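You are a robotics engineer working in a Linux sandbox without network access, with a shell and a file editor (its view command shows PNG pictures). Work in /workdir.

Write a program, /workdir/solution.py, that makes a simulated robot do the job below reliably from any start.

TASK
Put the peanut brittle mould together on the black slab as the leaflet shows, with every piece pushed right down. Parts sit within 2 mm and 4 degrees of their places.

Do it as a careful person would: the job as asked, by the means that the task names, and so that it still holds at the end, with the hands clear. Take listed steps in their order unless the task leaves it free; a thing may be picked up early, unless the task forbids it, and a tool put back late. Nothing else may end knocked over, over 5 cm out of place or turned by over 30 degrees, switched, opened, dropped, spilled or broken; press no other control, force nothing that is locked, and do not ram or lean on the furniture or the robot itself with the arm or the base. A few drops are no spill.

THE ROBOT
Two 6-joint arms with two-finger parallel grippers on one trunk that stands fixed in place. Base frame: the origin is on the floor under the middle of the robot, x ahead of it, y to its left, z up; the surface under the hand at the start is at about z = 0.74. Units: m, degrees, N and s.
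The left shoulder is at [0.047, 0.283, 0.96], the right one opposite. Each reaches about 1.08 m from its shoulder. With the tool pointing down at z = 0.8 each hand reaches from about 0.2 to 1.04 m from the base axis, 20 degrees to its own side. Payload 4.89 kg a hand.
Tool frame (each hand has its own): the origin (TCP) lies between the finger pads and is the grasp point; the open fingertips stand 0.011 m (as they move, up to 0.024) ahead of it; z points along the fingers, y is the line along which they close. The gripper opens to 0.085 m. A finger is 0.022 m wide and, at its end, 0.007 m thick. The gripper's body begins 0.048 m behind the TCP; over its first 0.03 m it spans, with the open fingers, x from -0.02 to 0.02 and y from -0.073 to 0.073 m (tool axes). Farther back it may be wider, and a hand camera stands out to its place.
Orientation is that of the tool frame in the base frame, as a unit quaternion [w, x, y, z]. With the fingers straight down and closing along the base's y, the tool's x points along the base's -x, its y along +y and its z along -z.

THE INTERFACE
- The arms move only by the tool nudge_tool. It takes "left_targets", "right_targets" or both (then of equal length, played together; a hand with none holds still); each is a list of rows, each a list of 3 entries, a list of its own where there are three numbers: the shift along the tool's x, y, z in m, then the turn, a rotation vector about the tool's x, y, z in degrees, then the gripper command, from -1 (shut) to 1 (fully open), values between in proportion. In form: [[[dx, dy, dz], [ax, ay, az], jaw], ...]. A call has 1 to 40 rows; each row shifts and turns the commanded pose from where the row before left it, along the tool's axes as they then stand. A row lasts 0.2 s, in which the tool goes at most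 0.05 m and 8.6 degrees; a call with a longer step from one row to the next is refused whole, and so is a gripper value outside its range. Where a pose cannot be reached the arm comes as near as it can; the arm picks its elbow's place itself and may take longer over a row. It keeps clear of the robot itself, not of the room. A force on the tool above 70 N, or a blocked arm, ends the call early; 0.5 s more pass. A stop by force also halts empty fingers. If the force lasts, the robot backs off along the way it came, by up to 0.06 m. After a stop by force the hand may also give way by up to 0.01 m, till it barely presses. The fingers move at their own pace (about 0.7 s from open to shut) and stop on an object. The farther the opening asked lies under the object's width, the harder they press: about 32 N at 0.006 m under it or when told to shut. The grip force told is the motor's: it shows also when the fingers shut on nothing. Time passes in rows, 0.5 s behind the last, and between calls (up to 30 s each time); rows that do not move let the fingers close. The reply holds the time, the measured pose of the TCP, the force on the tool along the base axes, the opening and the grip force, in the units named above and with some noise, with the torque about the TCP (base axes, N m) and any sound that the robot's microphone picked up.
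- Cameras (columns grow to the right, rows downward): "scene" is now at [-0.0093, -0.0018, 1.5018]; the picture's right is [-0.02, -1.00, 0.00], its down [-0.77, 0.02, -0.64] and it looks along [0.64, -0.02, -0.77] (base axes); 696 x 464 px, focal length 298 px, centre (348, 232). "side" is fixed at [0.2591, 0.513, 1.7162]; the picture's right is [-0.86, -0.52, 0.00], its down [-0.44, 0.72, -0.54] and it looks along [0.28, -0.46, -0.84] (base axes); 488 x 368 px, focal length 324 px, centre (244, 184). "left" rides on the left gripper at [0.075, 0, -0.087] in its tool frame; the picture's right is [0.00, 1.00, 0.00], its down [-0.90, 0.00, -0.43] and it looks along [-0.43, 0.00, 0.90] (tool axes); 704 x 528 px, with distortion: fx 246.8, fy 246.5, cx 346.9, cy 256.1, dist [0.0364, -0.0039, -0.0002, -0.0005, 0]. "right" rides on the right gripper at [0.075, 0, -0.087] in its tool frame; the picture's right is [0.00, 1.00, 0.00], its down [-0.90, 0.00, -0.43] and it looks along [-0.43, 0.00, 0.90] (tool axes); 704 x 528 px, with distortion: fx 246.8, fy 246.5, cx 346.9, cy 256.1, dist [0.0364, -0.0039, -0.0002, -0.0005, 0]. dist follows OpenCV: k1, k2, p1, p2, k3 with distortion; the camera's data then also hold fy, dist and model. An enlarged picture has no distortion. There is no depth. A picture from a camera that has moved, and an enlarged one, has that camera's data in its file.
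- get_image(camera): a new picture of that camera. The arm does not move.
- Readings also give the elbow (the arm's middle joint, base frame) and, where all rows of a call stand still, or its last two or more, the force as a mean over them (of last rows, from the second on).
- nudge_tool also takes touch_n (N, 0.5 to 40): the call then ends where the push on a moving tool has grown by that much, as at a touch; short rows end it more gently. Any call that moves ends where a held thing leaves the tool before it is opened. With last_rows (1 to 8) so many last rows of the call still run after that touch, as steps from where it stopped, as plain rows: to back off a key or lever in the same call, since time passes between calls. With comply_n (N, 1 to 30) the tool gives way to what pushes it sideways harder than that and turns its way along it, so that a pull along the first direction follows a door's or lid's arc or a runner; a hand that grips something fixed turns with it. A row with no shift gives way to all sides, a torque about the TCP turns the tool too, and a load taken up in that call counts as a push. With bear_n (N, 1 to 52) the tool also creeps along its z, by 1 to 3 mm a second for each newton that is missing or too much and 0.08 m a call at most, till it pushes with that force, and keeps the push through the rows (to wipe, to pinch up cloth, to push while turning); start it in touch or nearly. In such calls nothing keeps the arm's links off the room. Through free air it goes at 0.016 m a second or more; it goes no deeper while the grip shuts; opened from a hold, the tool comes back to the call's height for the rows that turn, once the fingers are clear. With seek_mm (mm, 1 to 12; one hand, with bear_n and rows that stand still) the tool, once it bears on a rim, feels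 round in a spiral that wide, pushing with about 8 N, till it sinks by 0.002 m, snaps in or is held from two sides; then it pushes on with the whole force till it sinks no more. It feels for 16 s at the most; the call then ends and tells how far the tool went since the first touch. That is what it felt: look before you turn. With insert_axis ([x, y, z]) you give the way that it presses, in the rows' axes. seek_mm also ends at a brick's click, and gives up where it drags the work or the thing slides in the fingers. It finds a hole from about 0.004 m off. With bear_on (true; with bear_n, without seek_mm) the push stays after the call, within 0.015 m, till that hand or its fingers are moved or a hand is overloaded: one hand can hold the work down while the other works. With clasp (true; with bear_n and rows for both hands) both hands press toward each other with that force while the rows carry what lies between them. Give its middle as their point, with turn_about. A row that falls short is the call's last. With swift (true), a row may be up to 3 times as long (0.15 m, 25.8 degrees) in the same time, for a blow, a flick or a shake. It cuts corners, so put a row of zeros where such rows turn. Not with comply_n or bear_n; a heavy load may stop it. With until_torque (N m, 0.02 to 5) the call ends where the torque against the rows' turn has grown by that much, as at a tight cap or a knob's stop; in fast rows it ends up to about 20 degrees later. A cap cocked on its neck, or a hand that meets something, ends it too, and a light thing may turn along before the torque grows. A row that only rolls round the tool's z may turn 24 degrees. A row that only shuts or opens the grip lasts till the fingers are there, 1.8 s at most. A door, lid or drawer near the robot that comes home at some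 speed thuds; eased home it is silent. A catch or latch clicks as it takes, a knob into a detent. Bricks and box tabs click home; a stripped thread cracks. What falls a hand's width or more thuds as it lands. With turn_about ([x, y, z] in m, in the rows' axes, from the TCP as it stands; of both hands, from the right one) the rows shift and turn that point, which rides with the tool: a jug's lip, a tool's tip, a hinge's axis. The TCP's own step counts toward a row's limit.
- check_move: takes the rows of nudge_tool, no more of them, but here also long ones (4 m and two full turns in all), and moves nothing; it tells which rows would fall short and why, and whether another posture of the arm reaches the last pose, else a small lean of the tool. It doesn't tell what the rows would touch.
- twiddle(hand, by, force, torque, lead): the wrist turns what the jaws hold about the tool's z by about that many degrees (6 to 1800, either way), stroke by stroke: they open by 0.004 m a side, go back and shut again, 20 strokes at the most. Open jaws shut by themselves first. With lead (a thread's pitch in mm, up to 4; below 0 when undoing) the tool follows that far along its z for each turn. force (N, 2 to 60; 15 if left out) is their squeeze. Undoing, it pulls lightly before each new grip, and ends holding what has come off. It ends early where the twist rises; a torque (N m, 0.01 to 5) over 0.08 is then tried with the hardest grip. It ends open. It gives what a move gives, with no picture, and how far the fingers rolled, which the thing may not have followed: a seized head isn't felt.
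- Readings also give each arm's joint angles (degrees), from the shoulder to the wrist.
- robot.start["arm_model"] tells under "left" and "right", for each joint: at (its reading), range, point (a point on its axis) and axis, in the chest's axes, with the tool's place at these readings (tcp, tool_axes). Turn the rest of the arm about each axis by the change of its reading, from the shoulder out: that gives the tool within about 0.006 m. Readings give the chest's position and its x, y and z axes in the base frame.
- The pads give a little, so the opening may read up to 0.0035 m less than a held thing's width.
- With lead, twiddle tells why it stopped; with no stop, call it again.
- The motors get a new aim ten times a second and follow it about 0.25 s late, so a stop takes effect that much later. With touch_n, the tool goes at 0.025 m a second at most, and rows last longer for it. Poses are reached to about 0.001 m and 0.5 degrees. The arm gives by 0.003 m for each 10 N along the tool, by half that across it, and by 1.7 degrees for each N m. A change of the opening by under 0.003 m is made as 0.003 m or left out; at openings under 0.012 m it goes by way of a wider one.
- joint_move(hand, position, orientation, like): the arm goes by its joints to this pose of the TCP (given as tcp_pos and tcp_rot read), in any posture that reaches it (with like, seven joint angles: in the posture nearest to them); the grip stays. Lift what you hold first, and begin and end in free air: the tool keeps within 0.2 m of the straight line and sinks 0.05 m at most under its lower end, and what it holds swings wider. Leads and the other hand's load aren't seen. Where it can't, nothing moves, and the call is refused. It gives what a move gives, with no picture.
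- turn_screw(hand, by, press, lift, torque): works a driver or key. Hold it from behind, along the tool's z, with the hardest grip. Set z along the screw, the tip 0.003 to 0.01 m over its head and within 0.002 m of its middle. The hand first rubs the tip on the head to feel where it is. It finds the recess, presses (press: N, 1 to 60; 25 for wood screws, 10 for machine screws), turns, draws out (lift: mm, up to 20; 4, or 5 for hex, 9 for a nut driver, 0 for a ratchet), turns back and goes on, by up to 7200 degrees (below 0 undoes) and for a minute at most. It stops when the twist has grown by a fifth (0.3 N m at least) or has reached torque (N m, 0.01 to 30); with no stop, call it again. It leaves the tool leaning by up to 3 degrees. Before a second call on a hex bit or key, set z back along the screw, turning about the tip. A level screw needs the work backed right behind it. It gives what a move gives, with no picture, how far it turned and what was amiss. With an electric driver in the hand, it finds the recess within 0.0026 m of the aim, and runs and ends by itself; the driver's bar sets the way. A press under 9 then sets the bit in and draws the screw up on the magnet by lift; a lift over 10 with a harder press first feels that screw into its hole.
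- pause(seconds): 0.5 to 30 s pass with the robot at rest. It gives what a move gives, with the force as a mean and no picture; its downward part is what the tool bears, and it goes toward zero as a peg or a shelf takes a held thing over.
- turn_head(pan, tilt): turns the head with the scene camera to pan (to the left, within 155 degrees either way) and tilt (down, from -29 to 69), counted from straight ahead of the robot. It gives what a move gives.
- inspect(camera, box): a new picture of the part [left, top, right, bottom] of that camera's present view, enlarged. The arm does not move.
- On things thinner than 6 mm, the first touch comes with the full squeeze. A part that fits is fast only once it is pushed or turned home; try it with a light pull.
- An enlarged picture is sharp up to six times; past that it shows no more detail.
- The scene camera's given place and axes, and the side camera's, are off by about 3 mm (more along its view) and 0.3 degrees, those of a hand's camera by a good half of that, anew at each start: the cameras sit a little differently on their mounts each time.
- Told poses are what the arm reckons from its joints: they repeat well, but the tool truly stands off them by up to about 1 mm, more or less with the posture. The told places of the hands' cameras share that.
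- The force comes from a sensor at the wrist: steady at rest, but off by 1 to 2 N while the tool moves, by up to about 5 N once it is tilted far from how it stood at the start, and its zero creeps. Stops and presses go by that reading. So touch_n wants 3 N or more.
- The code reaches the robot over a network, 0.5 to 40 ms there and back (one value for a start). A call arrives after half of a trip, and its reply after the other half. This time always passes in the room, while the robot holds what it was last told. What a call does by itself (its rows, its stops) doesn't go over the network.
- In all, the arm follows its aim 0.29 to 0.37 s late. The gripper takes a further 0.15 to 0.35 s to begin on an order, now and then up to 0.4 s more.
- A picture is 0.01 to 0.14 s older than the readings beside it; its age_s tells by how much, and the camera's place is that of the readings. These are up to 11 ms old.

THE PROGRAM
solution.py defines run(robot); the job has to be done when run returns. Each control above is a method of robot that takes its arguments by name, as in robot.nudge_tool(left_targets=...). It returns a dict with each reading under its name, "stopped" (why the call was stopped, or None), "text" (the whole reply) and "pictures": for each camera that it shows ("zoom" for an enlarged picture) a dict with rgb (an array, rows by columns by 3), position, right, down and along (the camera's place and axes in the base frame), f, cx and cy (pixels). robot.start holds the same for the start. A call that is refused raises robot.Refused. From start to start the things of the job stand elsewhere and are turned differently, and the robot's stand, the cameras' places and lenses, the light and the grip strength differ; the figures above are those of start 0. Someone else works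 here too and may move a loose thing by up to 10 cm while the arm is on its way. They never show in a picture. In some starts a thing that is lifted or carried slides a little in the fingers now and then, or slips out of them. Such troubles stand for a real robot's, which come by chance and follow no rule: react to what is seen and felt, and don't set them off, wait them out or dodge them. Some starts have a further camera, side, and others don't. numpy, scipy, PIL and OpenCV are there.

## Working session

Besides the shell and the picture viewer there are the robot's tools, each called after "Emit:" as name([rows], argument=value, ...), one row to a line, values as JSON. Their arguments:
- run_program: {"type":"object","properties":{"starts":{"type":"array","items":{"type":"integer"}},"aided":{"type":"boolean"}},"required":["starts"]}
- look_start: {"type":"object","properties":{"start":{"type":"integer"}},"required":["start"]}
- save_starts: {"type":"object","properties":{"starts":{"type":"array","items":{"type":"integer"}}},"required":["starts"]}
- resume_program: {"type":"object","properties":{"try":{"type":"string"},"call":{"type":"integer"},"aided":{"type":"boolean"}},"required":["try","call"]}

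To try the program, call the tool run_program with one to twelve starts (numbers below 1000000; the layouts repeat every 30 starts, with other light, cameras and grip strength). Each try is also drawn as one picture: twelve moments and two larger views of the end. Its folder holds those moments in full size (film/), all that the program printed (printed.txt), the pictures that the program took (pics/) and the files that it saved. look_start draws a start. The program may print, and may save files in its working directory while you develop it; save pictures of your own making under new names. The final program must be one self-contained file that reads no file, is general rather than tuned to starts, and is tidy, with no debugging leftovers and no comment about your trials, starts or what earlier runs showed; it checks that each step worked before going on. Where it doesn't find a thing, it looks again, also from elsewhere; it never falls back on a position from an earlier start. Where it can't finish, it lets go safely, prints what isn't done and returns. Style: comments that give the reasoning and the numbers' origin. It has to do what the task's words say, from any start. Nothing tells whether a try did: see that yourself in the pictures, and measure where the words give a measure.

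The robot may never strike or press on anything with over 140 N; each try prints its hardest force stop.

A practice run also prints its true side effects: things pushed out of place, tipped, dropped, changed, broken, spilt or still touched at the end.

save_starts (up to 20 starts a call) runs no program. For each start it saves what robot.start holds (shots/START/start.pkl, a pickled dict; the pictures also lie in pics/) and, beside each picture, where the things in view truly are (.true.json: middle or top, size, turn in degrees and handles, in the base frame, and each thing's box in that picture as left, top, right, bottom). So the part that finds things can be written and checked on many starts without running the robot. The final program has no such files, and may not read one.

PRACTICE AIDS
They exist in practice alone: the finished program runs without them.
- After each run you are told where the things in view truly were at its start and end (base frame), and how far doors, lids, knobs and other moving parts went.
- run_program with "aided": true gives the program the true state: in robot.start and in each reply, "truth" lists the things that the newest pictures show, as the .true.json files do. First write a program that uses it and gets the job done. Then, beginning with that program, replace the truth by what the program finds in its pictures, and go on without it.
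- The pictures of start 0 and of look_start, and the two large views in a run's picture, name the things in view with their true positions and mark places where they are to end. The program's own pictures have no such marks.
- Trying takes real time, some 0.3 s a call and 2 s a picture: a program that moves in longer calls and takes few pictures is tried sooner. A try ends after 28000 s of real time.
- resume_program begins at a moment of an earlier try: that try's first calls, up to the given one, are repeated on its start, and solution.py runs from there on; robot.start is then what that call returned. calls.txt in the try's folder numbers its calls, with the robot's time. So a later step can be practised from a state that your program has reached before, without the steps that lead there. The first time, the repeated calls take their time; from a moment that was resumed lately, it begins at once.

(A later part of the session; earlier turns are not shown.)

```bash
cd /workdir; wc -l dev/src/*.py; cat dev/src/a_base.py dev/src/b_shapes.py
```

```text
   92 dev/src/a_base.py
  188 dev/src/b_shapes.py
  255 dev/src/c_vision.py
  189 dev/src/d_find.py
  189 dev/src/e_arm.py
   76 dev/src/e_grasp.py
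  232 dev/src/f_job.py
  399 dev/src/g_job.py
 1620 total
"""Put the peanut brittle mould together on the slab, in the leaflet's order.

Every piece is found by fitting its edge model to hand camera pictures, picked up, stood upright
by a handover where it lies on its side, lined up over its seat while both hand cameras watch,
pushed down, and measured again.  Lengths are in metres, angles in degrees, poses 4x4 matrices.
"""
import itertools

import cv2
import numpy as np
from scipy.spatial.transform import Rotation

MM = 0.001
X, Y, Z = np.eye(3)


class Trouble(Exception):
    """A step did not work out; `where` is the place that needs a new look before the next try."""

    def __init__(self, what, where=None):
        super().__init__(what)
        self.where = where


# ------------------------------------------------------------------------------------- geometry

def unit(v):
    return v / np.linalg.norm(v, axis=-1, keepdims=True)


def turn(vector):
    """Rotation matrix of a rotation vector in degrees."""
    return cv2.Rodrigues(np.radians(np.asarray(vector, float)))[0]


def turn_of(R):
    """Rotation vector in degrees of a rotation matrix."""
    return Rotation.from_matrix(R).as_rotvec(degrees=True)


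def pose(p=(0, 0, 0), R=np.eye(3)):
    T = np.eye(4)
    T[:3, :3], T[:3, 3] = R, p
    return T


def inverse(T):
    return pose(-T[:3, :3].T @ T[:3, 3], T[:3, :3].T)


def apply(T, points):
    return np.asarray(points) @ T[:3, :3].T + T[:3, 3]


def shifted(T, by):
    """The pose T moved along the base axes."""
    return pose(by) @ T


def gap_between(A, B):
    """Distance and angle between two poses."""
    return np.linalg.norm(A[:3, 3] - B[:3, 3]), np.linalg.norm(turn_of(A[:3, :3].T @ B[:3, :3]))


def swing(a, b):
    """The smallest rotation that takes the unit vector a to b."""
    axis = np.cross(a, b)
    sine = np.linalg.norm(axis)
    return turn(axis / max(sine, 1e-12) * np.degrees(np.arctan2(sine, a @ b)))


def heading(v):
    return np.degrees(np.arctan2(v[1], v[0]))


def wrap(angle, period=360):
    return (angle + period / 2) % period - period / 2


DOWN = np.diag([-1.0, 1.0, -1.0])  # fingers down, the hand's camera on the robot's side


def pointing(yaw=0.0, along=-Z):
    """Tool orientation: DOWN turned about the vertical, then swung to point along a direction."""
    return swing(-Z, unit(np.asarray(along, float))) @ turn(Z * yaw) @ DOWN


def yaw_of(R):
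    """The yaw that `pointing` needs to give R."""
    return heading(swing(-Z, R[:, 2]).T @ -R[:, 0])


# --------------------------------------------------------------------------------------- shapes
# Sizes were measured in enlarged pictures of the parts.  In a piece's own frame x runs along it,
# y through its thickness and z up, as it stands in the mould.

TABLE_Z = 0.740
HEIGHT = 28 * MM                  # of every piece
PIN_X, PIN_Y, PIN_HEIGHT = 127 * MM, 73 * MM, 20 * MM
WALL_X, LONG_Y = 108.5 * MM, 21 * MM
SHORT_XS = 35 * MM * np.arange(-2, 3)
NARROW, WIDE = 4.2 * MM, 11.2 * MM  # slots: 0.6 mm of play to each side of a 3 or 10 mm piece


def box(centre, half, R=np.eye(3)):
    return pose(centre, R), np.array(half, float)


TABLE = box((0.6, 0, TABLE_Z - 0.1), (2, 2, 0.1))


class Shape:
    """A solid as boxes (for hiding and for collisions) and as points on its edges (for fitting).

    Each edge point has the edge's direction and the normals of the two faces that meet there.
    """

    def __init__(self, name, half, wooden=False, rounding=0.0):
        self.name, self.half, self.wooden, self.rounding = name, np.array(half) * MM, wooden, rounding
        self.boxes = []
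        self.edges = np.zeros((0, 4, 3))

    def add_edge(self, a, b, normal_a, normal_b):
        length = np.linalg.norm(b - a)
        # Short edges alone fix a piece lengthwise, so they get more points; corners are blurred.
        count = int(np.ceil(length / ((4 if length > 20 * MM else 1.5) * MM)))
        rim = min(0.3, (0.8 * MM + 1.5 * self.rounding) / length)
        rows = [[a + t * (b - a), unit(b - a), normal_a, normal_b] for t in np.linspace(rim, 1 - rim, count)]
        self.edges = np.concatenate([self.edges, rows])

    def add_circle(self, centre, radius, face, wall_sign):
        for angle in range(0, 360, 20):
            out = turn(Z * angle)[:, 0]
            row = [centre + radius * out, np.cross(Z, out), face, wall_sign * out]
            self.edges = np.concatenate([self.edges, [row]])

    def extrude(self, across, depth=0.0, upper=(), lower=()):
        """Build the solid from its outline in x and `across`, with (x, width) notches in two sides."""
        v, w = np.eye(3)[across], np.eye(3)[3 - across]
        hx, hv, hw = self.half[0], self.half[across], self.half[3 - across]
        outline = []
        for side, notches in ((-1, lower), (1, upper)):  # anticlockwise
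            outline.append((side * hx, side * hv))
            for x, width in sorted(notches, reverse=side > 0):
                first, last, floor = x + side * width / 2, x - side * width / 2, side * (hv - depth)
                outline += [(first, side * hv), (first, floor), (last, floor), (last, side * hv)]
            outline.append((-side * hx, side * hv))
        corners = np.array([x * X + y * v for x, y in outline])
        runs = unit(np.roll(corners, -1, axis=0) - corners)
        normals = np.outer(runs @ v, X) - np.outer(runs @ X, v)
        for i, a in enumerate(corners):
            b = corners[(i + 1) % len(corners)]
            for side in (-1, 1):
                self.add_edge(a + side * hw * w, b + side * hw * w, normals[i], side * w)
            if runs[i - 1] @ normals[i] > 0:  # inner corners hardly show
                self.add_edge(a - hw * w, a + hw * w, normals[i - 1], normals[i])
        cuts = np.unique(corners[:, 0])
        for first, last in zip(cuts, cuts[1:]):
            mid = (first + last) / 2
            top, foot = (hv - depth * any(abs(mid - x) < width / 2 for x, width in notches)
                         for notches in (upper, lower))
            self.boxes.append(box(mid * X + (top - foot) / 2 * v,
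                                  (last - first) / 2 * X + (top + foot) / 2 * v + hw * w))
        return self

    def add_racks(self, xs, y, thickness):
        """The four small blocks that hold a piece upright on a board, at each of the xs (all in mm)."""
        for x, a, b in itertools.product(xs, (-1, 1), (-1, 1)):
            self.boxes.append(box(np.array([x + a * (thickness / 2 + 3), b * y, 10.5]) * MM, np.array([2.5, 5, 5.5]) * MM))


def make_shapes():
    for_short = [(x, NARROW) for x in SHORT_XS]
    for_long = [(y, NARROW) for y in (-LONG_Y, LONG_Y)]
    for_walls = [(x, WIDE) for x in (-WALL_X, WALL_X)]
    rail = Shape("rail", (138, 10, 14), wooden=True).extrude(1, 6 * MM, upper=for_short + for_walls)
    wall = Shape("end wall", (68.4, 5, 14), wooden=True).extrude(2, HEIGHT / 2, upper=for_long)
    long = Shape("long divider", (121, 1.5, 14)).extrude(2, HEIGHT / 2, upper=for_short, lower=for_walls)
    short = Shape("short divider", (68.4, 1.5, 14)).extrude(2, HEIGHT / 2, lower=for_long)
    slab = Shape("slab", (150, 100, 9), rounding=1.5 * MM).extrude(1)
    for a, b in itertools.product((-1, 1), repeat=2):
        rail.add_circle(a * PIN_X * X + b * HEIGHT / 2 * Z, 4.6 * MM, b * Z, -1)
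    rail_board = Shape("rail board", (100, 150, 5), rounding=1.5 * MM).extrude(1)
    divider_board = Shape("divider board", (140, 85, 5), rounding=1.5 * MM).extrude(1)
    rail_board.add_racks((30, 74), 88, 3)
    divider_board.add_racks(range(-120, 37, 39), 52, 3)
    divider_board.add_racks((77, 119), 52, 10)
    return rail, wall, long, short, slab, rail_board, divider_board


RAIL, WALL, LONG, SHORT, SLAB, RAIL_BOARD, DIVIDER_BOARD = make_shapes()
PINS = [box((a * PIN_X, b * PIN_Y, SLAB.half[2] + PIN_HEIGHT / 2), (3.5 * MM, 3.5 * MM, PIN_HEIGHT / 2))
        for a, b in itertools.product((-1, 1), repeat=2)]
CORNERS = np.array(list(itertools.product((-1, 1), repeat=3)))


class Body:
    """A shape at a pose in the base frame."""

    def __init__(self, shape, T):
        self.shape, self.T, self.merit = shape, T, 0

    @property
    def centre(self):
        return self.T[:3, 3]

    @property
    def corners(self):
        return apply(self.T, CORNERS * self.shape.half)

    def boxes(self):
        return placed(self.T, self.shape.boxes)


def envelope(body, margin):
    """A plain block round a body, to keep a fit away from that body's edges."""
    shape = Shape("envelope", (body.shape.half + margin) / MM)
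    shape.boxes = [box((0, 0, 0), shape.half)]
    return Body(shape, body.T)


def fingertip(gap):
    """How far the fingertips stand ahead of the TCP: they swing on links 57.5 mm long."""
    return np.sqrt(0.0575 ** 2 - (gap / 2 - 0.0057) ** 2) - 0.033


def gripper_boxes(gap):
    """The gripper in its tool frame: the two pads first, then the links and the body."""
    tip, y = fingertip(gap), gap / 2

    def link(side, a, b, half_width, half_thickness):
        a, b = np.array([0, side * a[0], a[1]]), np.array([0, side * b[0], b[1]])
        run = unit(b - a)
        return box((a + b) / 2, (half_width, half_thickness, np.linalg.norm(b - a) / 2 + half_thickness / 2),
                   np.column_stack([X, np.cross(run, X), run]))

    knuckle = (y + 0.0255, tip - 0.051)
    elbow = (0.0555 + 0.08 * gap, -0.0635 - 0.28 * gap)
    boxes = [box((0, side * (y + 0.0035), tip - 0.019), (0.011, 0.0035, 0.019)) for side in (-1, 1)]
    for side in (-1, 1):
        boxes += [link(side, (y + 0.007, tip - 0.022), (y + 0.009, tip - 0.045), 0.009, 0.006),
                  link(side, (y + 0.009, tip - 0.042), knuckle, 0.0135, 0.007),
                  link(side, knuckle, elbow, 0.0135, 0.007),
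                  link(side, (y + 0.0075, tip - 0.0445), (0.0132, -0.0775), 0.0195, 0.006),
                  link(side, elbow, (0.03, -0.0835), 0.0135, 0.007)]
    return boxes + [box((0, 0, -0.08), (0.03, 0.04, 0.017)), box((0, 0, -0.16), (0.038, 0.04, 0.07))]


def make_pads():
    """The sharp edges of the fully open pads that the hand's camera sees, in the tool frame."""
    pads = Shape("pads", (11, 50, 26))
    for side in (-1, 1):
        for ends in (((-11, 42.8, -24), (-11, 42.8, 5)), ((11, 43.9, -24), (11, 43.9, 4)),
                     ((11, 49.35, -24), (11, 49.35, -3)), ((-5, 42.8, 11.3), (5, 42.8, 11.3)),
                     ((-10, 42.8, -26), (10, 42.8, -26))):
            pads.add_edge(*(np.array(ends) * (MM, side * MM, MM)), -side * Y, -side * Y)
    return pads


PADS = make_pads()


def placed(T, boxes):
    return [(T @ frame, half) for frame, half in boxes]


def clearance(these, those, enough=0.03):
    """The least gap between two sets of boxes, by separating axes; `enough` where it is wider."""
    (A, a), (B, b) = ([np.array(column) for column in zip(*boxes)] for boxes in (these, those))
    between = B[None, :, :3, 3] - A[:, None, :3, 3]
    outside = (np.abs(np.einsum("ijk,jkl->ijl", between, B[:, :3, :3])) - b).max(-1)
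    i, j = np.nonzero(outside - np.linalg.norm(a, axis=1)[:, None] < enough)
    if not len(i):
        return enough
    U, V = A[i, :3, :3].transpose(0, 2, 1), B[j, :3, :3].transpose(0, 2, 1)
    axes = np.concatenate([U, V, unit(np.cross(U[:, :, None], V[:, None]).reshape(-1, 9, 3) + 1e-9)], axis=1)
    span = sum((np.abs(axes @ W.transpose(0, 2, 1)) * half[:, None]).sum(-1) for W, half in ((U, a[i]), (V, b[j])))
    return min(enough, (np.abs((axes * between[i, j, None]).sum(-1)) - span).max(1).min())
```

```bash
cd /workdir; cat dev/src/g_job.py
```

```text
# -------------------------------------------------------------------------------------- the job

# Where to try a piece that stands on a rim, in mm along and across it.  Chamfers take up about
# 1.5 mm, and a piece can have slid 4 mm lengthwise in the fingers.
PECKS = ((0, 0), (0, 1.5), (0, -1.5), (2.5, 0), (5, 0), (-2.5, 0), (-5, 0), (0, 0))


class Job(Workplace):
    """The steps that put the pieces into the mould."""

    def __init__(self, robot):
        super().__init__(robot)
        self.prepared = False
        self.last_seen = {}  # for each kind of piece, where to look first for a missing one
        self.botched = []    # tool poses of grasps that failed

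    # -------------------------------------------------------------------------------- picking up

    def best_grasp(self, piece, hand, dearest):
        """The cheapest grasp with room for the fingers that the arm can reach, if under `dearest`."""
        fixed = [part for part in self.obstacles(but=piece) if clearance([part], piece.boxes(), 0.2) < 0.2]
        above = hand.plan([pose((0.5, piece.centre[1] * 0.7, HIGH), DOWN)])
        out_of_reach = set()
        for cost, hold, opening in grasps(piece, hand):
            if cost >= dearest:
                return None
            T, width = piece.T @ hold, width_between_pads(piece.shape, inverse(hold))
            key = (*hold[:3, :2].round(2).flat, hold[0, 3].round(3))
            if (key in out_of_reach or any(np.less(gap_between(T, other), (0.008, 20)).all() for other in self.botched[-3:])
                    or any(clearance(placed(T, gripper_boxes(gap) + [CAMERA_BOX]), fixed, 0.002) < MM for gap in (opening, width))):
                continue
            if above and hand.plan([T @ pose(-0.12 * Z), T, shifted(T, 0.07 * Z)], 0.08, (above[0][-1], above[1])):
                return cost, hold, opening
            out_of_reach.add(key)
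        return None

    def choose(self, shape):
        """The piece that is in the way, or else easiest to take, with its hand and grasp."""
        best, dearest = None, 60
        pieces = [piece for piece in self.loose if piece.shape is shape]
        for piece in sorted(pieces, key=lambda piece: np.linalg.norm(piece.centre - self.slab.centre)):
            raised = placed(pose(6 * MM * Z), piece.boxes())
            covered = clearance(raised, [part for other in self.loose if other is not piece for part in other.boxes()] + [TABLE]) < -MM
            on_slab = clearance(piece.boxes(), [(self.slab.T, SLAB.half + (0, 0, 0.1))]) < 0
            near = self.hand_for(piece.centre)
            for hand in (near, self.other(near)):
                extra = (20 * covered + 20 * (not on_slab) + 2 * (hand is not near)
                         + 10 * np.linalg.norm(piece.centre - self.slab.centre))
                grasp = self.best_grasp(piece, hand, dearest - extra)
                if grasp:
                    dearest, best = grasp[0] + extra, (hand, piece, *grasp[1:])
        if best is None:
            self.botched = []
            raise Trouble(f"no {shape.name} can be " + ("got hold of" if pieces else "seen"), pieces[0].centre if pieces else None)
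        log('choose', best[0].side, show(best[1]), 'cost', round(dearest, 1), 'hold', (best[2][:3, 3] / MM).round(), best[2][:3, 2].round(2), round(best[3], 3))
        return best

    def measure(self, hand, piece, sigma, reach):
        """Fit a piece in a new picture, and make sure that it is where it was thought to be."""
        other = self.other(hand)
        view = hand.look(envelope(piece, 0.012).corners, self.leaflet + placed(other.pose, gripper_boxes(other.gap)))
        keep('measure', [view], self)
        log('   measure', end=' ') or setattr(self, 'before', piece.T)
        fit([(piece, sigma)], [view], self.bodies(), reach)
        log(show(piece), 'moved', (apply(inverse(self.before), piece.centre) / MM).round(1), np.round([*support(piece, [view], self.bodies()), material(piece, [view], self.bodies())], 2))
        if support(piece, [view], self.bodies())[0] < 0.35 or not (other.held or material(piece, [view], self.bodies()) > 0.4):
            raise Trouble(f"the {piece.shape.name} is not where it was", piece.centre)

    def take(self, hand, piece, hold, opening):
        """Close in on a piece, looking twice on the way since it may get moved, and shut on it."""
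        hand.opening = FULL_GAP
        self.travel(hand, piece.T @ hold @ pose(-0.12 * Z), rest=2)
        self.measure(hand, piece, SURVEYED, 5 * MM)
        hand.opening = opening
        hand.move(piece.T @ hold @ pose(-0.035 * Z), rest=3)
        self.measure(hand, piece, (1, 1, 0.5, 0.3, 0.3, 0.5), 3 * MM)
        width = width_between_pads(piece.shape, inverse(hold))
        depth = np.abs(hold[:3, 2]) @ piece.shape.half + hold[:3, 3] @ hold[:3, 2] + fingertip(width)
        # The fingers grow longer as they shut; for flat steel they go down till they meet the ground.
        growth = fingertip(width) - fingertip(opening)
        goal = piece.T @ hold @ pose(Z * (growth + 7 * MM) * (depth < MM))
        hand.move(piece.T @ hold @ pose(-(depth + 4 * MM) * Z), touch_n=5)
        if hand.feel(goal[:3, 3] - hand.pose[:3, 3], 4):
            short = (inverse(hand.pose) @ piece.T @ hold)[2, 3]
            log('   touched, short by', round(short / MM, 1))
            if short > 4 * MM:
                raise Trouble("the fingers met something on their way down", piece.centre)
            hand.shift(-hand.pose[:3, 2] * np.floor(growth / MM) * MM)
        hand.set_opening(0)
        log('   shut', hand.gap, hand.force, (inverse(hand.pose) @ piece.T)[:3, 3].round(4))
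        if not 0.5 * width < hand.gap < width + 2.5 * MM:
            raise Trouble(f"the fingers did not get the {piece.shape.name}", piece.centre)
        hand.held, hand.grip = piece, squared(inverse(hand.pose) @ piece.T)

    def pick(self, shape):
        self.search(shape, self.last_seen[shape])
        hand, piece, hold, opening = self.choose(shape)
        self.park(self.other(hand))
        self.botched.append(piece.T @ hold)
        try:
            self.take(hand, piece, hold, opening)
        finally:  # it is in the hand now, or has to be looked for anew
            self.loose.remove(piece)
        self.lift(hand)
        self.botched.pop()
        return hand

    def lift(self, hand):
        rise = max(CARRY_Z - hand.held.corners[:, 2].min(), 0.02)
        if hand.shift(rise * Z, step=0.012):
            raise Trouble(f"the {hand.held.shape.name} does not come free", hand.held.centre)

    def set_down(self, hand):
        """Press the held piece on a free bit of table, which also squares it in the fingers."""
        piece, fixed = hand.held, self.obstacles()
        spots = [pose((*self.slab.centre[:2] + (dx, dy * hand.outward), hand.pose[2, 3]), pointing(yaw_of(hand.pose[:3, :3])))
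                 for dx in (-0.19, -0.23) for dy in (0.05, 0.15, -0.05, 0.25)]
        drop = apply(spots[0] @ hand.grip, CORNERS * piece.shape.half)[:, 2].min() - TABLE_Z
        self.travel(hand, *sorted(spots, key=lambda spot: -clearance(placed(shifted(spot, -drop * Z), hand.boxes()), fixed[1:], 0.015)))
        hand.shift(-(drop - 0.02) * Z, step=0.012)
        if not hand.feel(-0.03 * Z, 14):
            raise Trouble("the table is not where it should be")
        R = piece.T[:3, :3]
        axis = np.abs(R[2]).argmax()
        piece.T = pose((*piece.centre[:2], TABLE_Z + piece.shape.half[axis]), swing(R[:, axis] * np.sign(R[2, axis]), Z) @ R)
        log('   set down', ((inverse(hand.grip) @ inverse(hand.pose) @ piece.T)[:3, 3] / MM).round(1))
        hand.grip = inverse(hand.pose) @ piece.T

    # ------------------------------------------------------------------------------ handing over

    def hand_over(self, giver):
        """Pass the piece on, a quarter turn nearer to being held by its top and its middle."""
        taker, piece = self.other(giver), giver.held
        shape, face, given = piece.shape, face_held(giver.grip), inverse(giver.grip)[0, 3]
        away = -np.copysign(1, given)
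        if face[1]:
            faces, along = (Z, -Z) if shape is RAIL else (Z,), away * max(APART - abs(given), 0)
        else:
            faces, along = (Y, -Y), away * (APART + MM)
        self.park(taker)
        options = []
        for new, camera_side, spin in itertools.product(faces, (1, -1), (0, -15, 15, -30, 30)):
            # The piece points away from the robot and each hand leans 45 degrees to its own side.
            up, side = unit(face + new), unit(face - new) * giver.outward
            T = pose((self.slab.centre[0] - 0.13, self.slab.centre[1], TABLE_Z + 0.1),
                     turn(Z * spin) @ np.array([np.cross(side, up), side, up]))
            hold = hold_on(shape, new, along, camera_side, DEEP if new[2] else 0.012)
            offer, accept = T @ inverse(giver.grip), T @ hold
            options.append((abs(spin) + (abs(yaw_of(offer[:3, :3])) + abs(yaw_of(accept[:3, :3]))) / 6, offer, accept, hold))
        for _, offer, accept, hold in sorted(options, key=lambda option: option[0]):
            if giver.plan([offer]) and taker.plan([accept @ pose(-0.12 * Z), accept]):
                break
        else:
            raise Trouble("the hands cannot meet")
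        log('hand over', giver.side, face, round(given, 3), 'yaws', round(yaw_of(offer[:3, :3])), round(yaw_of(accept[:3, :3])))
        self.travel(giver, offer)
        self.take(taker, piece, hold, width_between_pads(shape, inverse(hold)) + 0.018)
        giver.held = None
        giver.set_opening(giver.gap + 0.016)
        giver.move(giver.pose @ pose(-0.08 * Z))
        self.park(giver)
        return taker

    # -------------------------------------------------------------------------------- putting in

    def target(self, seat):
        """Where a piece has to go: the pieces that take its ends have play of their own."""
        ideal = self.slab.T @ seat.T
        ends = apply(ideal, np.outer((-1, 1), seat.shape.half[0] * X))
        bearers = [(self.slab.T @ other.T, body) for other, body in self.seated.items() if other.shape is seat.bearer]
        for end in ends if bearers else ():
            place, body = min(bearers, key=lambda bearer: np.linalg.norm(bearer[0][:3, 3] - end))
            end[:] = apply(body.T @ inverse(place), end)
        return pose((*ends.mean(0)[:2], ideal[2, 3]), turn(Z * heading(ends[1] - ends[0])))

    def line_up(self, hand, seat):
        """The tool's pose with the piece right down in its seat, from one picture of both.

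        The camera is in the piece's middle plane, so what counts most is seen best: how far the
        piece is to the side of its grooves.  Errors of arm and camera are the same for both.
        """
        piece, target = hand.held, self.target(seat)
        upright = [hand.grip @ twin for twin in twins(piece.shape) if (hand.grip @ twin)[2, 2] < 0]
        hand.grip = min(upright, key=lambda grip: abs(yaw_of((target @ inverse(grip))[:3, :3])))
        # The camera sees 0.12 m along the piece.  A near end is held back from its groove, so that
        # both show plainly; for a far end the hand goes on till the camera sees its place.
        end = hand.grip[0, 3] + piece.shape.half[0]
        over = shifted(target, Z * (CARRY_Z + HEIGHT / 2 - target[2, 3])) @ inverse(hand.grip)
        self.travel(hand, over @ pose(X * (-0.012 if end < 0.1 else end - 0.095)), rest=2)
        view = hand.look(apply(hand.pose, patch(np.array([0.07, 0, 0.05]), (0.07, 0.09))), self.leaflet)
        keep('line_up', [view], self)
        told = view.T
        mould = list(self.seated.values()) if seat.bearer else [self.slab]
        others = self.bodies() + [envelope(piece, 2 * MM)]
        fit([(body, UNMOVED) for body in mould], [view], others, 3 * MM, [(view, ARM_ERROR)])
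        met = np.concatenate([edge_responses(body, [view], others)[0] for body in mould]).mean()
        to_told = told @ inverse(view.T)
        piece.T = inverse(to_told) @ hand.pose @ hand.grip
        log('   line up: arm', ((apply(to_told, piece.centre) - piece.centre) / MM).round(2), turn_of(to_told[:3, :3]).round(2), 'met', round(met, 2)) or setattr(self, 'before', piece.T)
        plain = piece.shape.wooden or end < 0.1  # the glints in steel slots are no guide lengthwise
        if plain:
            slide(piece, [view], 6 * MM)
        fit([(piece, (2 if plain else 0.1, 0.7, 1.5, 0.05, 0.3, 0.3))], [view], reach=1.5 * MM)
        log('      in hand', (apply(inverse(self.before), piece.centre) / MM).round(2), turn_of((inverse(self.before) @ piece.T)[:3, :3]).round(2), np.round(support(piece, [view]), 2))
        if met < 0.4 or support(piece, [view])[0] < 0.3:
            raise Trouble(f"the {piece.shape.name} or its seat does not show as it should", self.slab.centre)
        hand.grip = inverse(hand.pose) @ to_told @ piece.T
        return to_told @ target @ inverse(hand.grip)

    def insert(self, hand, seat):
        """Bring the held piece into its seat and let go of it there.

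        From some 15 N on a piece slides in the fingers, so these pushes stay below that.  The fits
        are snug: a piece that is partly in is not pulled out, as its neighbours would come along.
        """
        piece, down = hand.held, self.line_up(hand, seat)

        def height():
            return hand.pose[2, 3] - down[2, 3]

        for _ in range(2):  # the second move makes up for the arm's friction
            hand.move(shifted(down, Z * (seat.entry + 6 * MM)), step=4 * MM, rest=1, touch_n=6)
        hemmed_in = 0
        for count, peck in enumerate(PECKS):
            if count:
                hand.shift(2 * MM * Z)
                if hand.feel((apply(down, np.array([*peck, 0]) * MM) - hand.pose[:3, 3]) * (1, 1, 0), 5, MM):
                    log('   hemmed in', peck, ((inverse(down) @ hand.pose)[:2, 3] / MM).round(2))
                    hemmed_in += 1
            hand.feel(Z * (seat.guided - 8 * MM - height()), 9, MM)
            log('   down to', round(height() / MM, 1), hand.force, ((inverse(down) @ hand.pose)[:2, 3] / MM).round(2), turn_of((inverse(down) @ hand.pose)[:3, :3]).round(2), hand.readings[hand.side + '_torque'])
            if height() < seat.guided or hemmed_in > 3:
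                break
        else:
            raise Trouble(f"the {piece.shape.name} does not go in", self.slab.centre)
        for _ in range(3):
            if height() > 4 * MM:
                hand.feel(Z * (-5 * MM - height()), 13, 1.5 * MM)
                log('   on to', round(height() / MM, 1), hand.force, ((inverse(down) @ hand.pose)[:2, 3] / MM).round(2))
        high = height() > 4 * MM
        piece.T, hand.held = self.target(seat), None
        self.seated[seat] = piece
        hand.set_opening(hand.gap + 0.013)
        hand.shift(0.04 * Z)
        if high:
            self.press(hand, seat, 0)

    def press(self, hand, seat, along):
        """Press on a piece with the shut fingers; how far they get shows whether it is right down."""
        place, now = self.slab.T @ seat.T, yaw_of(hand.pose[:3, :3])
        tip = apply(place, (along, -3.5 * MM, HEIGHT / 2 + fingertip(0)))  # one finger's middle on it
        above = pose(tip + 0.035 * Z, pointing(now + wrap(heading(place[:3, 0]) - now, 180)))
        hand.opening = 0
        self.travel(hand, above, above @ pose(R=turn(Z * 180)))
        if hand.gap > 1.5 * MM:
            hand.set_opening(0)
        for force in (10, 25, 40):
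            hand.feel(Z * (tip[2] - 8 * MM - force * 0.3 * MM - hand.pose[2, 3]), force, 3 * MM if force < 20 else 1.5 * MM)
            proud = hand.pose[2, 3] - tip[2]
            log('   pressed: proud', round(proud / MM, 2), hand.force)
            if proud < 0.9 * MM:
                break
        hand.shift(Z * max(0.035 - proud, 0.01))
        return abs(proud) < 1.6 * MM

    def press_home(self, hand, seat):
        """Press on both ends, clear of the pieces that cross it; True if it is right down."""
        reach = (seat.shape.half[0] - 0.032) * np.copysign(1, apply(inverse(self.slab.T @ seat.T), hand.pose[:3, 3])[0])
        return all([self.press(hand, seat, along) for along in (reach, -reach)])

    # --------------------------------------------------------------------------------- the whole

    def prepare(self):
        self.spot_slab()
        for hand in self.hands:
            hand.calibrate()
        self.find_room(self.find_slab(self.left))
        self.find_slab(self.right)
        for side, shapes in ((-1, (WALL, SHORT)), (1, (RAIL, LONG))):
            place = self.slab.centre + (0.02, 0.36 * side, 0)
            self.last_seen.update(dict.fromkeys(shapes, place))
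            self.survey(place, (0.2, 0.23))
        self.prepared = True

    def install(self, seat):
        hand = next((hand for hand in self.hands if hand.held), None) or self.pick(seat.shape)
        if hand.held.shape is not seat.shape:  # an earlier piece has come out again
            self.put_away(hand)
            return
        while not ready_for_seat(seat.shape, hand.grip):
            hand = self.hand_over(hand)
        self.park(self.other(hand))
        self.insert(hand, seat)
        down = self.press_home(hand, seat)
        view = self.view(hand, self.slab.centre + (-0.02, 0, 0.27), self.slab.centre + 0.02 * Z, (0.11, 0.16))
        if self.check_mould([view]) or not down:
            raise Trouble("the mould is not as it should be", self.slab.centre)

    def put_away(self, hand):
        self.set_down(hand)
        self.loose.append(hand.held)
        hand.held = None
        self.back_off(hand)

    def back_off(self, hand):
        if hand.pose[2, 3] < TABLE_Z + 0.2:
            hand.set_opening(min(max(hand.gap + 0.012 * (hand.opening == 0), hand.opening), FULL_GAP))
            hand.move(hand.pose @ pose(-0.07 * Z))

    def mend_mould(self):
        """Look at the mould from three sides; what looks off is pressed, and given up if it feels off."""
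        hand = self.hand_for(self.slab.centre)
        self.find_slab(hand)
        views = self.survey(self.slab.centre, (0.15, 0.19))
        for seat in self.check_mould(views):
            piece = self.seated[seat]
            if self.shows(piece, views) and self.misfit(piece, seat)[0] > 4 * MM:
                self.loose.append(self.seated.pop(seat))
                continue
            piece.T = self.slab.T @ seat.T
            if not self.press_home(hand, seat):
                del self.seated[seat]
                self.last_seen[seat.shape] = self.slab.centre
        for seat, piece in itertools.product(SEATS, list(self.loose)):
            if seat not in self.seated and piece.shape is seat.shape and np.less(self.misfit(piece, seat), (2 * MM, 0.022)).all():
                if self.press_home(hand, seat):
                    self.loose.remove(piece)
                    self.seated[seat], piece.T = piece, self.slab.T @ seat.T

    def recover(self, where):
        """Get the hands clear, and look again at the place of a trouble."""
        for hand in sorted(self.hands, key=lambda hand: bool(hand.held)):
            if hand.held:
                self.lift(hand)
            else:
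                self.back_off(hand)
        if where is None:
            return
        holder = next((hand for hand in self.hands if hand.held), None)
        if holder and ready_for_seat(holder.held.shape, holder.grip):
            self.set_down(holder)
            self.lift(holder)
        if np.linalg.norm((where - self.slab.centre)[:2]) < 0.1:
            self.mend_mould()
        elif not holder:
            self.survey(where)

    def next_seat(self):
        return next((seat for seat in SEATS if seat not in self.seated), None)

    def assemble(self):
        """Work through the seats; a trouble is met by a new look and a new try, six times in a row."""
        trouble, tries, most = None, 0, 0
        while tries < 7:
            try:
                if not self.prepared:
                    self.prepare()
                elif trouble:
                    self.recover(getattr(trouble, "where", None))
                trouble = None
                while self.next_seat():
                    self.install(self.next_seat())
                    if len(self.seated) > most:
                        tries, most = 0, len(self.seated)
                self.mend_mould()
                if not self.next_seat():
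                    return None
            except (Trouble, self.robot.Refused) as caught:
                log('TROUBLE', caught)
                trouble = caught
                if getattr(trouble, "where", None) is not None and self.prepared and self.next_seat():
                    self.last_seen[self.next_seat().shape] = trouble.where
            tries += 1
        return trouble or Trouble("a piece does not stay in its seat")

    def withdraw(self):
        """Lay down what is still held and take the hands away."""
        for hand in sorted(self.hands, key=lambda hand: bool(hand.held)):
            try:
                if hand.held:
                    self.lift(hand)
                    self.put_away(hand)
                else:
                    self.back_off(hand)
                if self.slab:
                    self.park(hand)
            except (Trouble, self.robot.Refused) as trouble:
                print(f"The {hand.side} hand could not withdraw: {trouble}")


def run(robot):
    job = Job(robot)
    trouble = job.assemble()
    job.withdraw()
    if trouble:
        print(f"Not done, since {trouble}.  Not in the mould:",
              ", ".join(seat.shape.name for seat in SEATS if seat not in job.seated) or "nothing")
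```

```bash
cd /workdir; cat dev/src/f_job.py
```

```text
# ------------------------------------------------------------------------------------ the table

HIGH = TABLE_Z + 0.33      # a TCP at this height passes over the leaflet, which is 0.265 tall
CARRY_Z = TABLE_Z + 0.065  # a carried piece's lowest point: 19 mm over the mould, and a short fall


class Seat:
    """A piece's place on the slab.

    `bearer` is the kind of piece whose notches take its two ends.  On its way down it first meets
    something `entry` mm above its place, and below `guided` mm nothing but friction can stop it.
    """

    def __init__(self, shape, x, y, yaw, bearer, entry, guided):
        self.shape, self.bearer, self.entry, self.guided = shape, bearer, entry * MM, guided * MM
        self.T = pose((x, y, SLAB.half[2] + HEIGHT / 2), turn(Z * yaw))


# The leaflet's order.  A rail's grooves are on its +y side, so these yaws turn them inward.
# A long divider slides half way down the walls' slots before its own notches meet the walls.
SEATS = ([Seat(RAIL, 0, side * PIN_Y, yaw, None, 20, 16) for side, yaw in ((1, 180), (-1, 0))]
         + [Seat(WALL, x, 0, 90, RAIL, 28, 26) for x in (-WALL_X, WALL_X)]
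         + [Seat(LONG, 0, y, 0, WALL, 28, 12) for y in (LONG_Y, -LONG_Y)]
         + [Seat(SHORT, x, 0, 90, RAIL, 28, 25) for x in SHORT_XS])


def twins(shape):
    """The turns after which a piece looks the same."""
    return np.eye(4), pose(R=turn((Y if shape is RAIL else Z) * 180))


def patch(centre, half):
    """The corners of a level rectangle, to frame a picture."""
    return centre + CORNERS[::2] * (*half, 0)


class Workplace:
    """What is known to be on the table, how to move among it and how to look at it."""

    def __init__(self, robot):
        self.robot, self.readings = robot, dict(robot.start)
        self.left, self.right = self.hands = [Hand(robot, side, self.readings) for side in ("left", "right")]
        self.room, self.leaflet = [TABLE], []
        self.slab, self.boards, self.loose, self.seated = None, {}, [], {}
        self.surveys = 0

    def other(self, hand):
        return self.right if hand is self.left else self.left

    def hand_for(self, point):
        """The hand on that side of the slab, unless it is full."""
        hand = self.left if point[1] > self.slab.centre[1] else self.right
        return self.other(hand) if hand.held else hand

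    def bodies(self, but=None):
        return [body for body in (self.slab, *self.boards.values(), *self.loose, *self.seated.values())
                if body is not but]

    def obstacles(self, but=None):
        return (self.room + self.leaflet + placed(self.slab.T, PINS)
                + [part for body in self.bodies(but) for part in body.boxes()])

    def missing(self, shape):
        at_hand = [*self.loose, *self.seated.values(), *(hand.held for hand in self.hands if hand.held)]
        return sum(seat.shape is shape for seat in SEATS) - sum(body.shape is shape for body in at_hand)

    # ------------------------------------------------------------------------------------ moving

    def route(self, hand, goal):
        """The first of some ever higher and wider ways to the goal that touches nothing."""
        start, moving, other = hand.pose, hand.boxes(), self.other(hand)
        fixed = self.obstacles() + placed(other.pose, other.boxes())
        room = min(0.01, *(clearance(placed(T, moving), fixed) - MM for T in (start, goal)))
        ways = [[goal]]
        for z in (TABLE_Z + 0.12, TABLE_Z + 0.2, HIGH):
            up, over = (shifted(T, Z * max(z - T[2, 3], 0)) for T in (start, goal))
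            ways += [[up, goal], [over, goal], [up, over, goal],
                     [up, shifted(up, -0.07 * X), shifted(over, -0.07 * X), over, goal]]
        for goals in ways:
            way = hand.plan(goals, 0.03 if hand.held else 0.045)
            if way and all(clearance(placed(T, moving), fixed, 0.011) > room for T in way[0]):
                return way[0]
        return None

    def travel(self, hand, *goals, rest=0):
        """Go to the first of these poses that can be reached; the arm needs two rows to come to rest."""
        for goal in goals:
            way = hand.plan([goal]) and self.route(hand, goal)
            if way:
                stopped = hand.play(way, rest)
                if stopped or gap_between(hand.pose, goal)[0] > 0.01:
                    raise Trouble(f"the {hand.side} arm did not get there: {stopped}")
                return
        raise Trouble(f"no way for the {hand.side} arm to {goals[0][:3, 3].round(2)}")

    def park(self, hand):
        """Out of the other hand's way; a piece is kept low, in case it falls."""
        place = np.array([0.42, self.slab.centre[1] + (0.36 if hand is self.left else -0.5),
                          TABLE_Z + 0.12 if hand.held else HIGH])
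        if np.linalg.norm(hand.pose[:3, 3] - place) > 0.05:
            self.travel(hand, *(pose(place - hand.outward * less * Y, DOWN) for less in (0, 0.04)))

    # ----------------------------------------------------------------------------------- looking

    def view(self, hand, eye, target, half):
        """Look at a patch of the table from `eye`, or from nearer the arm's home if need be."""
        hand.opening = FULL_GAP
        home = unit(np.array([0.5, 0.2 * hand.outward, HIGH + 0.1]) - eye)
        self.travel(hand, *(hand.aimed(eye + home * by, target) for by in np.arange(0, 0.25, 0.03)), rest=2)
        return hand.look(patch(target, half), self.leaflet)

    def spot_slab(self):
        """Roughly, with the head's camera; with the head turned if the first picture won't do."""
        picture = self.readings["pictures"].get("scene")
        grippers = [(T, half + 0.008) for hand in self.hands for T, half in placed(hand.pose, gripper_boxes(hand.gap))]
        for pan in (0, 20, -20, None):
            self.slab = picture and find_plate(View(picture, hidden_by=grippers), SLAB, blackness, (0.65, 0), (0.35, 0.5))
            if self.slab:
                return
            if pan is None:
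                raise Trouble("the slab is nowhere to be seen")
            self.robot.turn_head(pan=pan, tilt=50)
            picture = self.robot.get_image(camera="scene")["pictures"]["scene"]

    def follow_slab(self, guess, views, reach):
        """Measure the slab; what is on it has gone along with it."""
        slab = Body(SLAB, guess.T)
        fit([(slab, ON_TABLE)], views, self.bodies(but=self.slab), reach)
        for body in self.seated.values():
            body.T = slab.T @ inverse(self.slab.T) @ body.T
        self.slab = slab

    def find_slab(self, hand):
        """From a wide view above it, which also shows the camera's colour cast: the slab is grey."""
        self.park(self.other(hand))
        hand.opening = FULL_GAP
        self.travel(hand, pose((*self.slab.centre[:2] + (-0.03, 0.06 * hand.outward), HIGH), DOWN), rest=2)
        view = hand.look(hidden_by=self.leaflet)
        self.follow_slab(find_plate(view, SLAB, blackness, self.slab.centre[:2], (0.3, 0.3)) or self.slab, [view], 15 * MM)
        log('slab', show(self.slab), np.round(support(self.slab, [view], self.bodies()), 2))
        if min(support(self.slab, [view], self.bodies())) < 0.25:
            raise Trouble("the slab is not to be seen", self.slab.centre)
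        if not self.seated:
            colours, valid, _ = view.overhead(TABLE_Z + 2 * SLAB.half[2], self.slab.centre[:2], (0.06, 0.06), 2 * MM)
            grey = np.median(colours[valid], axis=0) * hand.cast
            hand.cast = grey / grey.mean()
        return view

    def find_room(self, view):
        """The leaflet behind the slab and the wall left of the table; unseen, they count as close."""
        hand, (x, y, _) = self.left, self.slab.centre
        front = free_table(view, self.slab.centre + 0.125 * X, 0, 0.2, 0.1) or x + 0.15
        self.leaflet = [box((front + 0.1, y, TABLE_Z + 0.135), (0.105, 0.27, 0.135))]
        self.travel(hand, pose((x - 0.08, y + 0.28, HIGH), DOWN), rest=2)
        edge = free_table(hand.look(), self.slab.centre + (-0.1, 0.47, 0), 1, 0.4, 0.15) or y + 0.55
        self.room = [TABLE, box((0.6, edge + 0.11, 1), (2, 0.1, 1))]
        hand.y_limit = edge - 0.045  # the wrist's housings are that thick
        log('room', round(front - x, 3), round(edge - y, 3))

    def survey(self, place, half=(0.19, 0.21)):
        """Bring up to date what lies loose in a patch of the table.  Returns the views."""
        centre, hand = np.array([*place[:2], TABLE_Z + 0.02]), self.hand_for(place)
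        self.park(self.other(hand))
        # From a triangle, as any straight edge lies well across two of its sides; a new one each time.
        self.surveys += 1
        views = [self.view(hand, centre + 1.8 * half[1] * (turn(Z * angle) @ (0.26, 0, 1) - 0.1 * X), centre, half)
                 for angle in 47 * self.surveys + np.array([0, 120, 240])]
        keep('survey', views, self)

        def in_patch(body):
            return np.all(np.abs(body.centre - centre)[:2] < np.array(half) - 0.04)

        for shape in (RAIL_BOARD, DIVIDER_BOARD):
            board = self.boards.get(shape)
            if board is None or (in_patch(board) and min(support(board, views, self.bodies())) < 0.4):
                board = find_plate(views[0], shape, yellowness, centre[:2], (0.3, 0.3))
                if board:
                    fit([(board, ON_TABLE)], views, reach=12 * MM)
                    log('board', show(board), np.round(support(board, views), 2))
                    if min(support(board, views)) > 0.42:
                        self.boards[shape] = board
        for piece in [piece for piece in self.loose if in_patch(piece)]:
            fit([(piece, SURVEYED)], views, self.bodies())
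            piece.merit = merit(piece, views, self.bodies())
            if piece.merit < LIKELY:
                log('   gone', show(piece), round(piece.merit, 1))
                self.loose.remove(piece)
        for piece in find_pieces(views, [shape for shape in OFF_MIDDLE if self.missing(shape) > 0], self.bodies()):
            log('   found', show(piece), round(piece.merit, 1))
            self.loose.append(piece)
        for piece in sorted(self.loose, key=lambda piece: piece.merit):
            if self.missing(piece.shape) < 0:
                self.loose.remove(piece)
        return views

    def search(self, shape, near):
        """Survey one patch after the other for missing pieces; not for long while others are at hand."""
        places = [self.slab.centre + (dx, dy, 0) for dx, dy in
                  ((0.02, 0.36), (0, 0), (0.02, -0.36), (-0.18, 0.18), (-0.18, -0.18), (0, -0.6))]
        for count, place in enumerate([near, *sorted(places, key=lambda place: np.linalg.norm(place - near))]):
            if not self.missing(shape) or (count > 1 and any(piece.shape is shape for piece in self.loose)):
                return
            self.survey(place)

    # ------------------------------------------------------------------------ checking the mould

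    def misfit(self, piece, seat):
        """How far a piece's corners are off their places in the seat, sideways and upward."""
        ideal = CORNERS * piece.shape.half
        offs = [apply(inverse(self.slab.T @ seat.T) @ piece.T @ twin, ideal) - ideal for twin in twins(piece.shape)]
        off = min(offs, key=np.linalg.norm)
        return np.abs(off[:, :2]).max(), off[:, 2].max()

    def shows(self, body, views):
        """Whether the views have its edges, as far as nothing hides them."""
        return (edge_responses(body, views, self.bodies())[0] - 0.25).sum() >= 0

    def check_mould(self, views):
        """Measure the mould anew; returns the seats that look empty or whose pieces are off."""
        keep('mould', views, self)
        self.follow_slab(self.slab, views, 6 * MM)
        sigma = (0.7, 0.7, 0.1, 0.3, 0.05, 0.3) if len(views) == 1 else (0.7, 0.7, 2, 0.3, 1, 0.3)  # one shows no depth
        fit([(self.slab, UNMOVED)] + [(body, sigma) for body in self.seated.values()], views, self.bodies(),
            3 * MM, [(view, ARM_ERROR) for view in views])
        log('mould', np.round(support(self.slab, views, self.bodies()), 2), *['%s(%.1f %.1f|%.2f)' % (b.shape.name[0], *np.array(self.misfit(b, s)) / MM, support(b, views, self.bodies())[0]) for s, b in self.seated.items()])
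        wrong = []
        for seat, body in self.seated.items():
            if not self.shows(body, views) or np.greater(self.misfit(body, seat), (2.5 * MM, 1.8 * MM)).any():
                wrong.append(seat)
        return wrong
```

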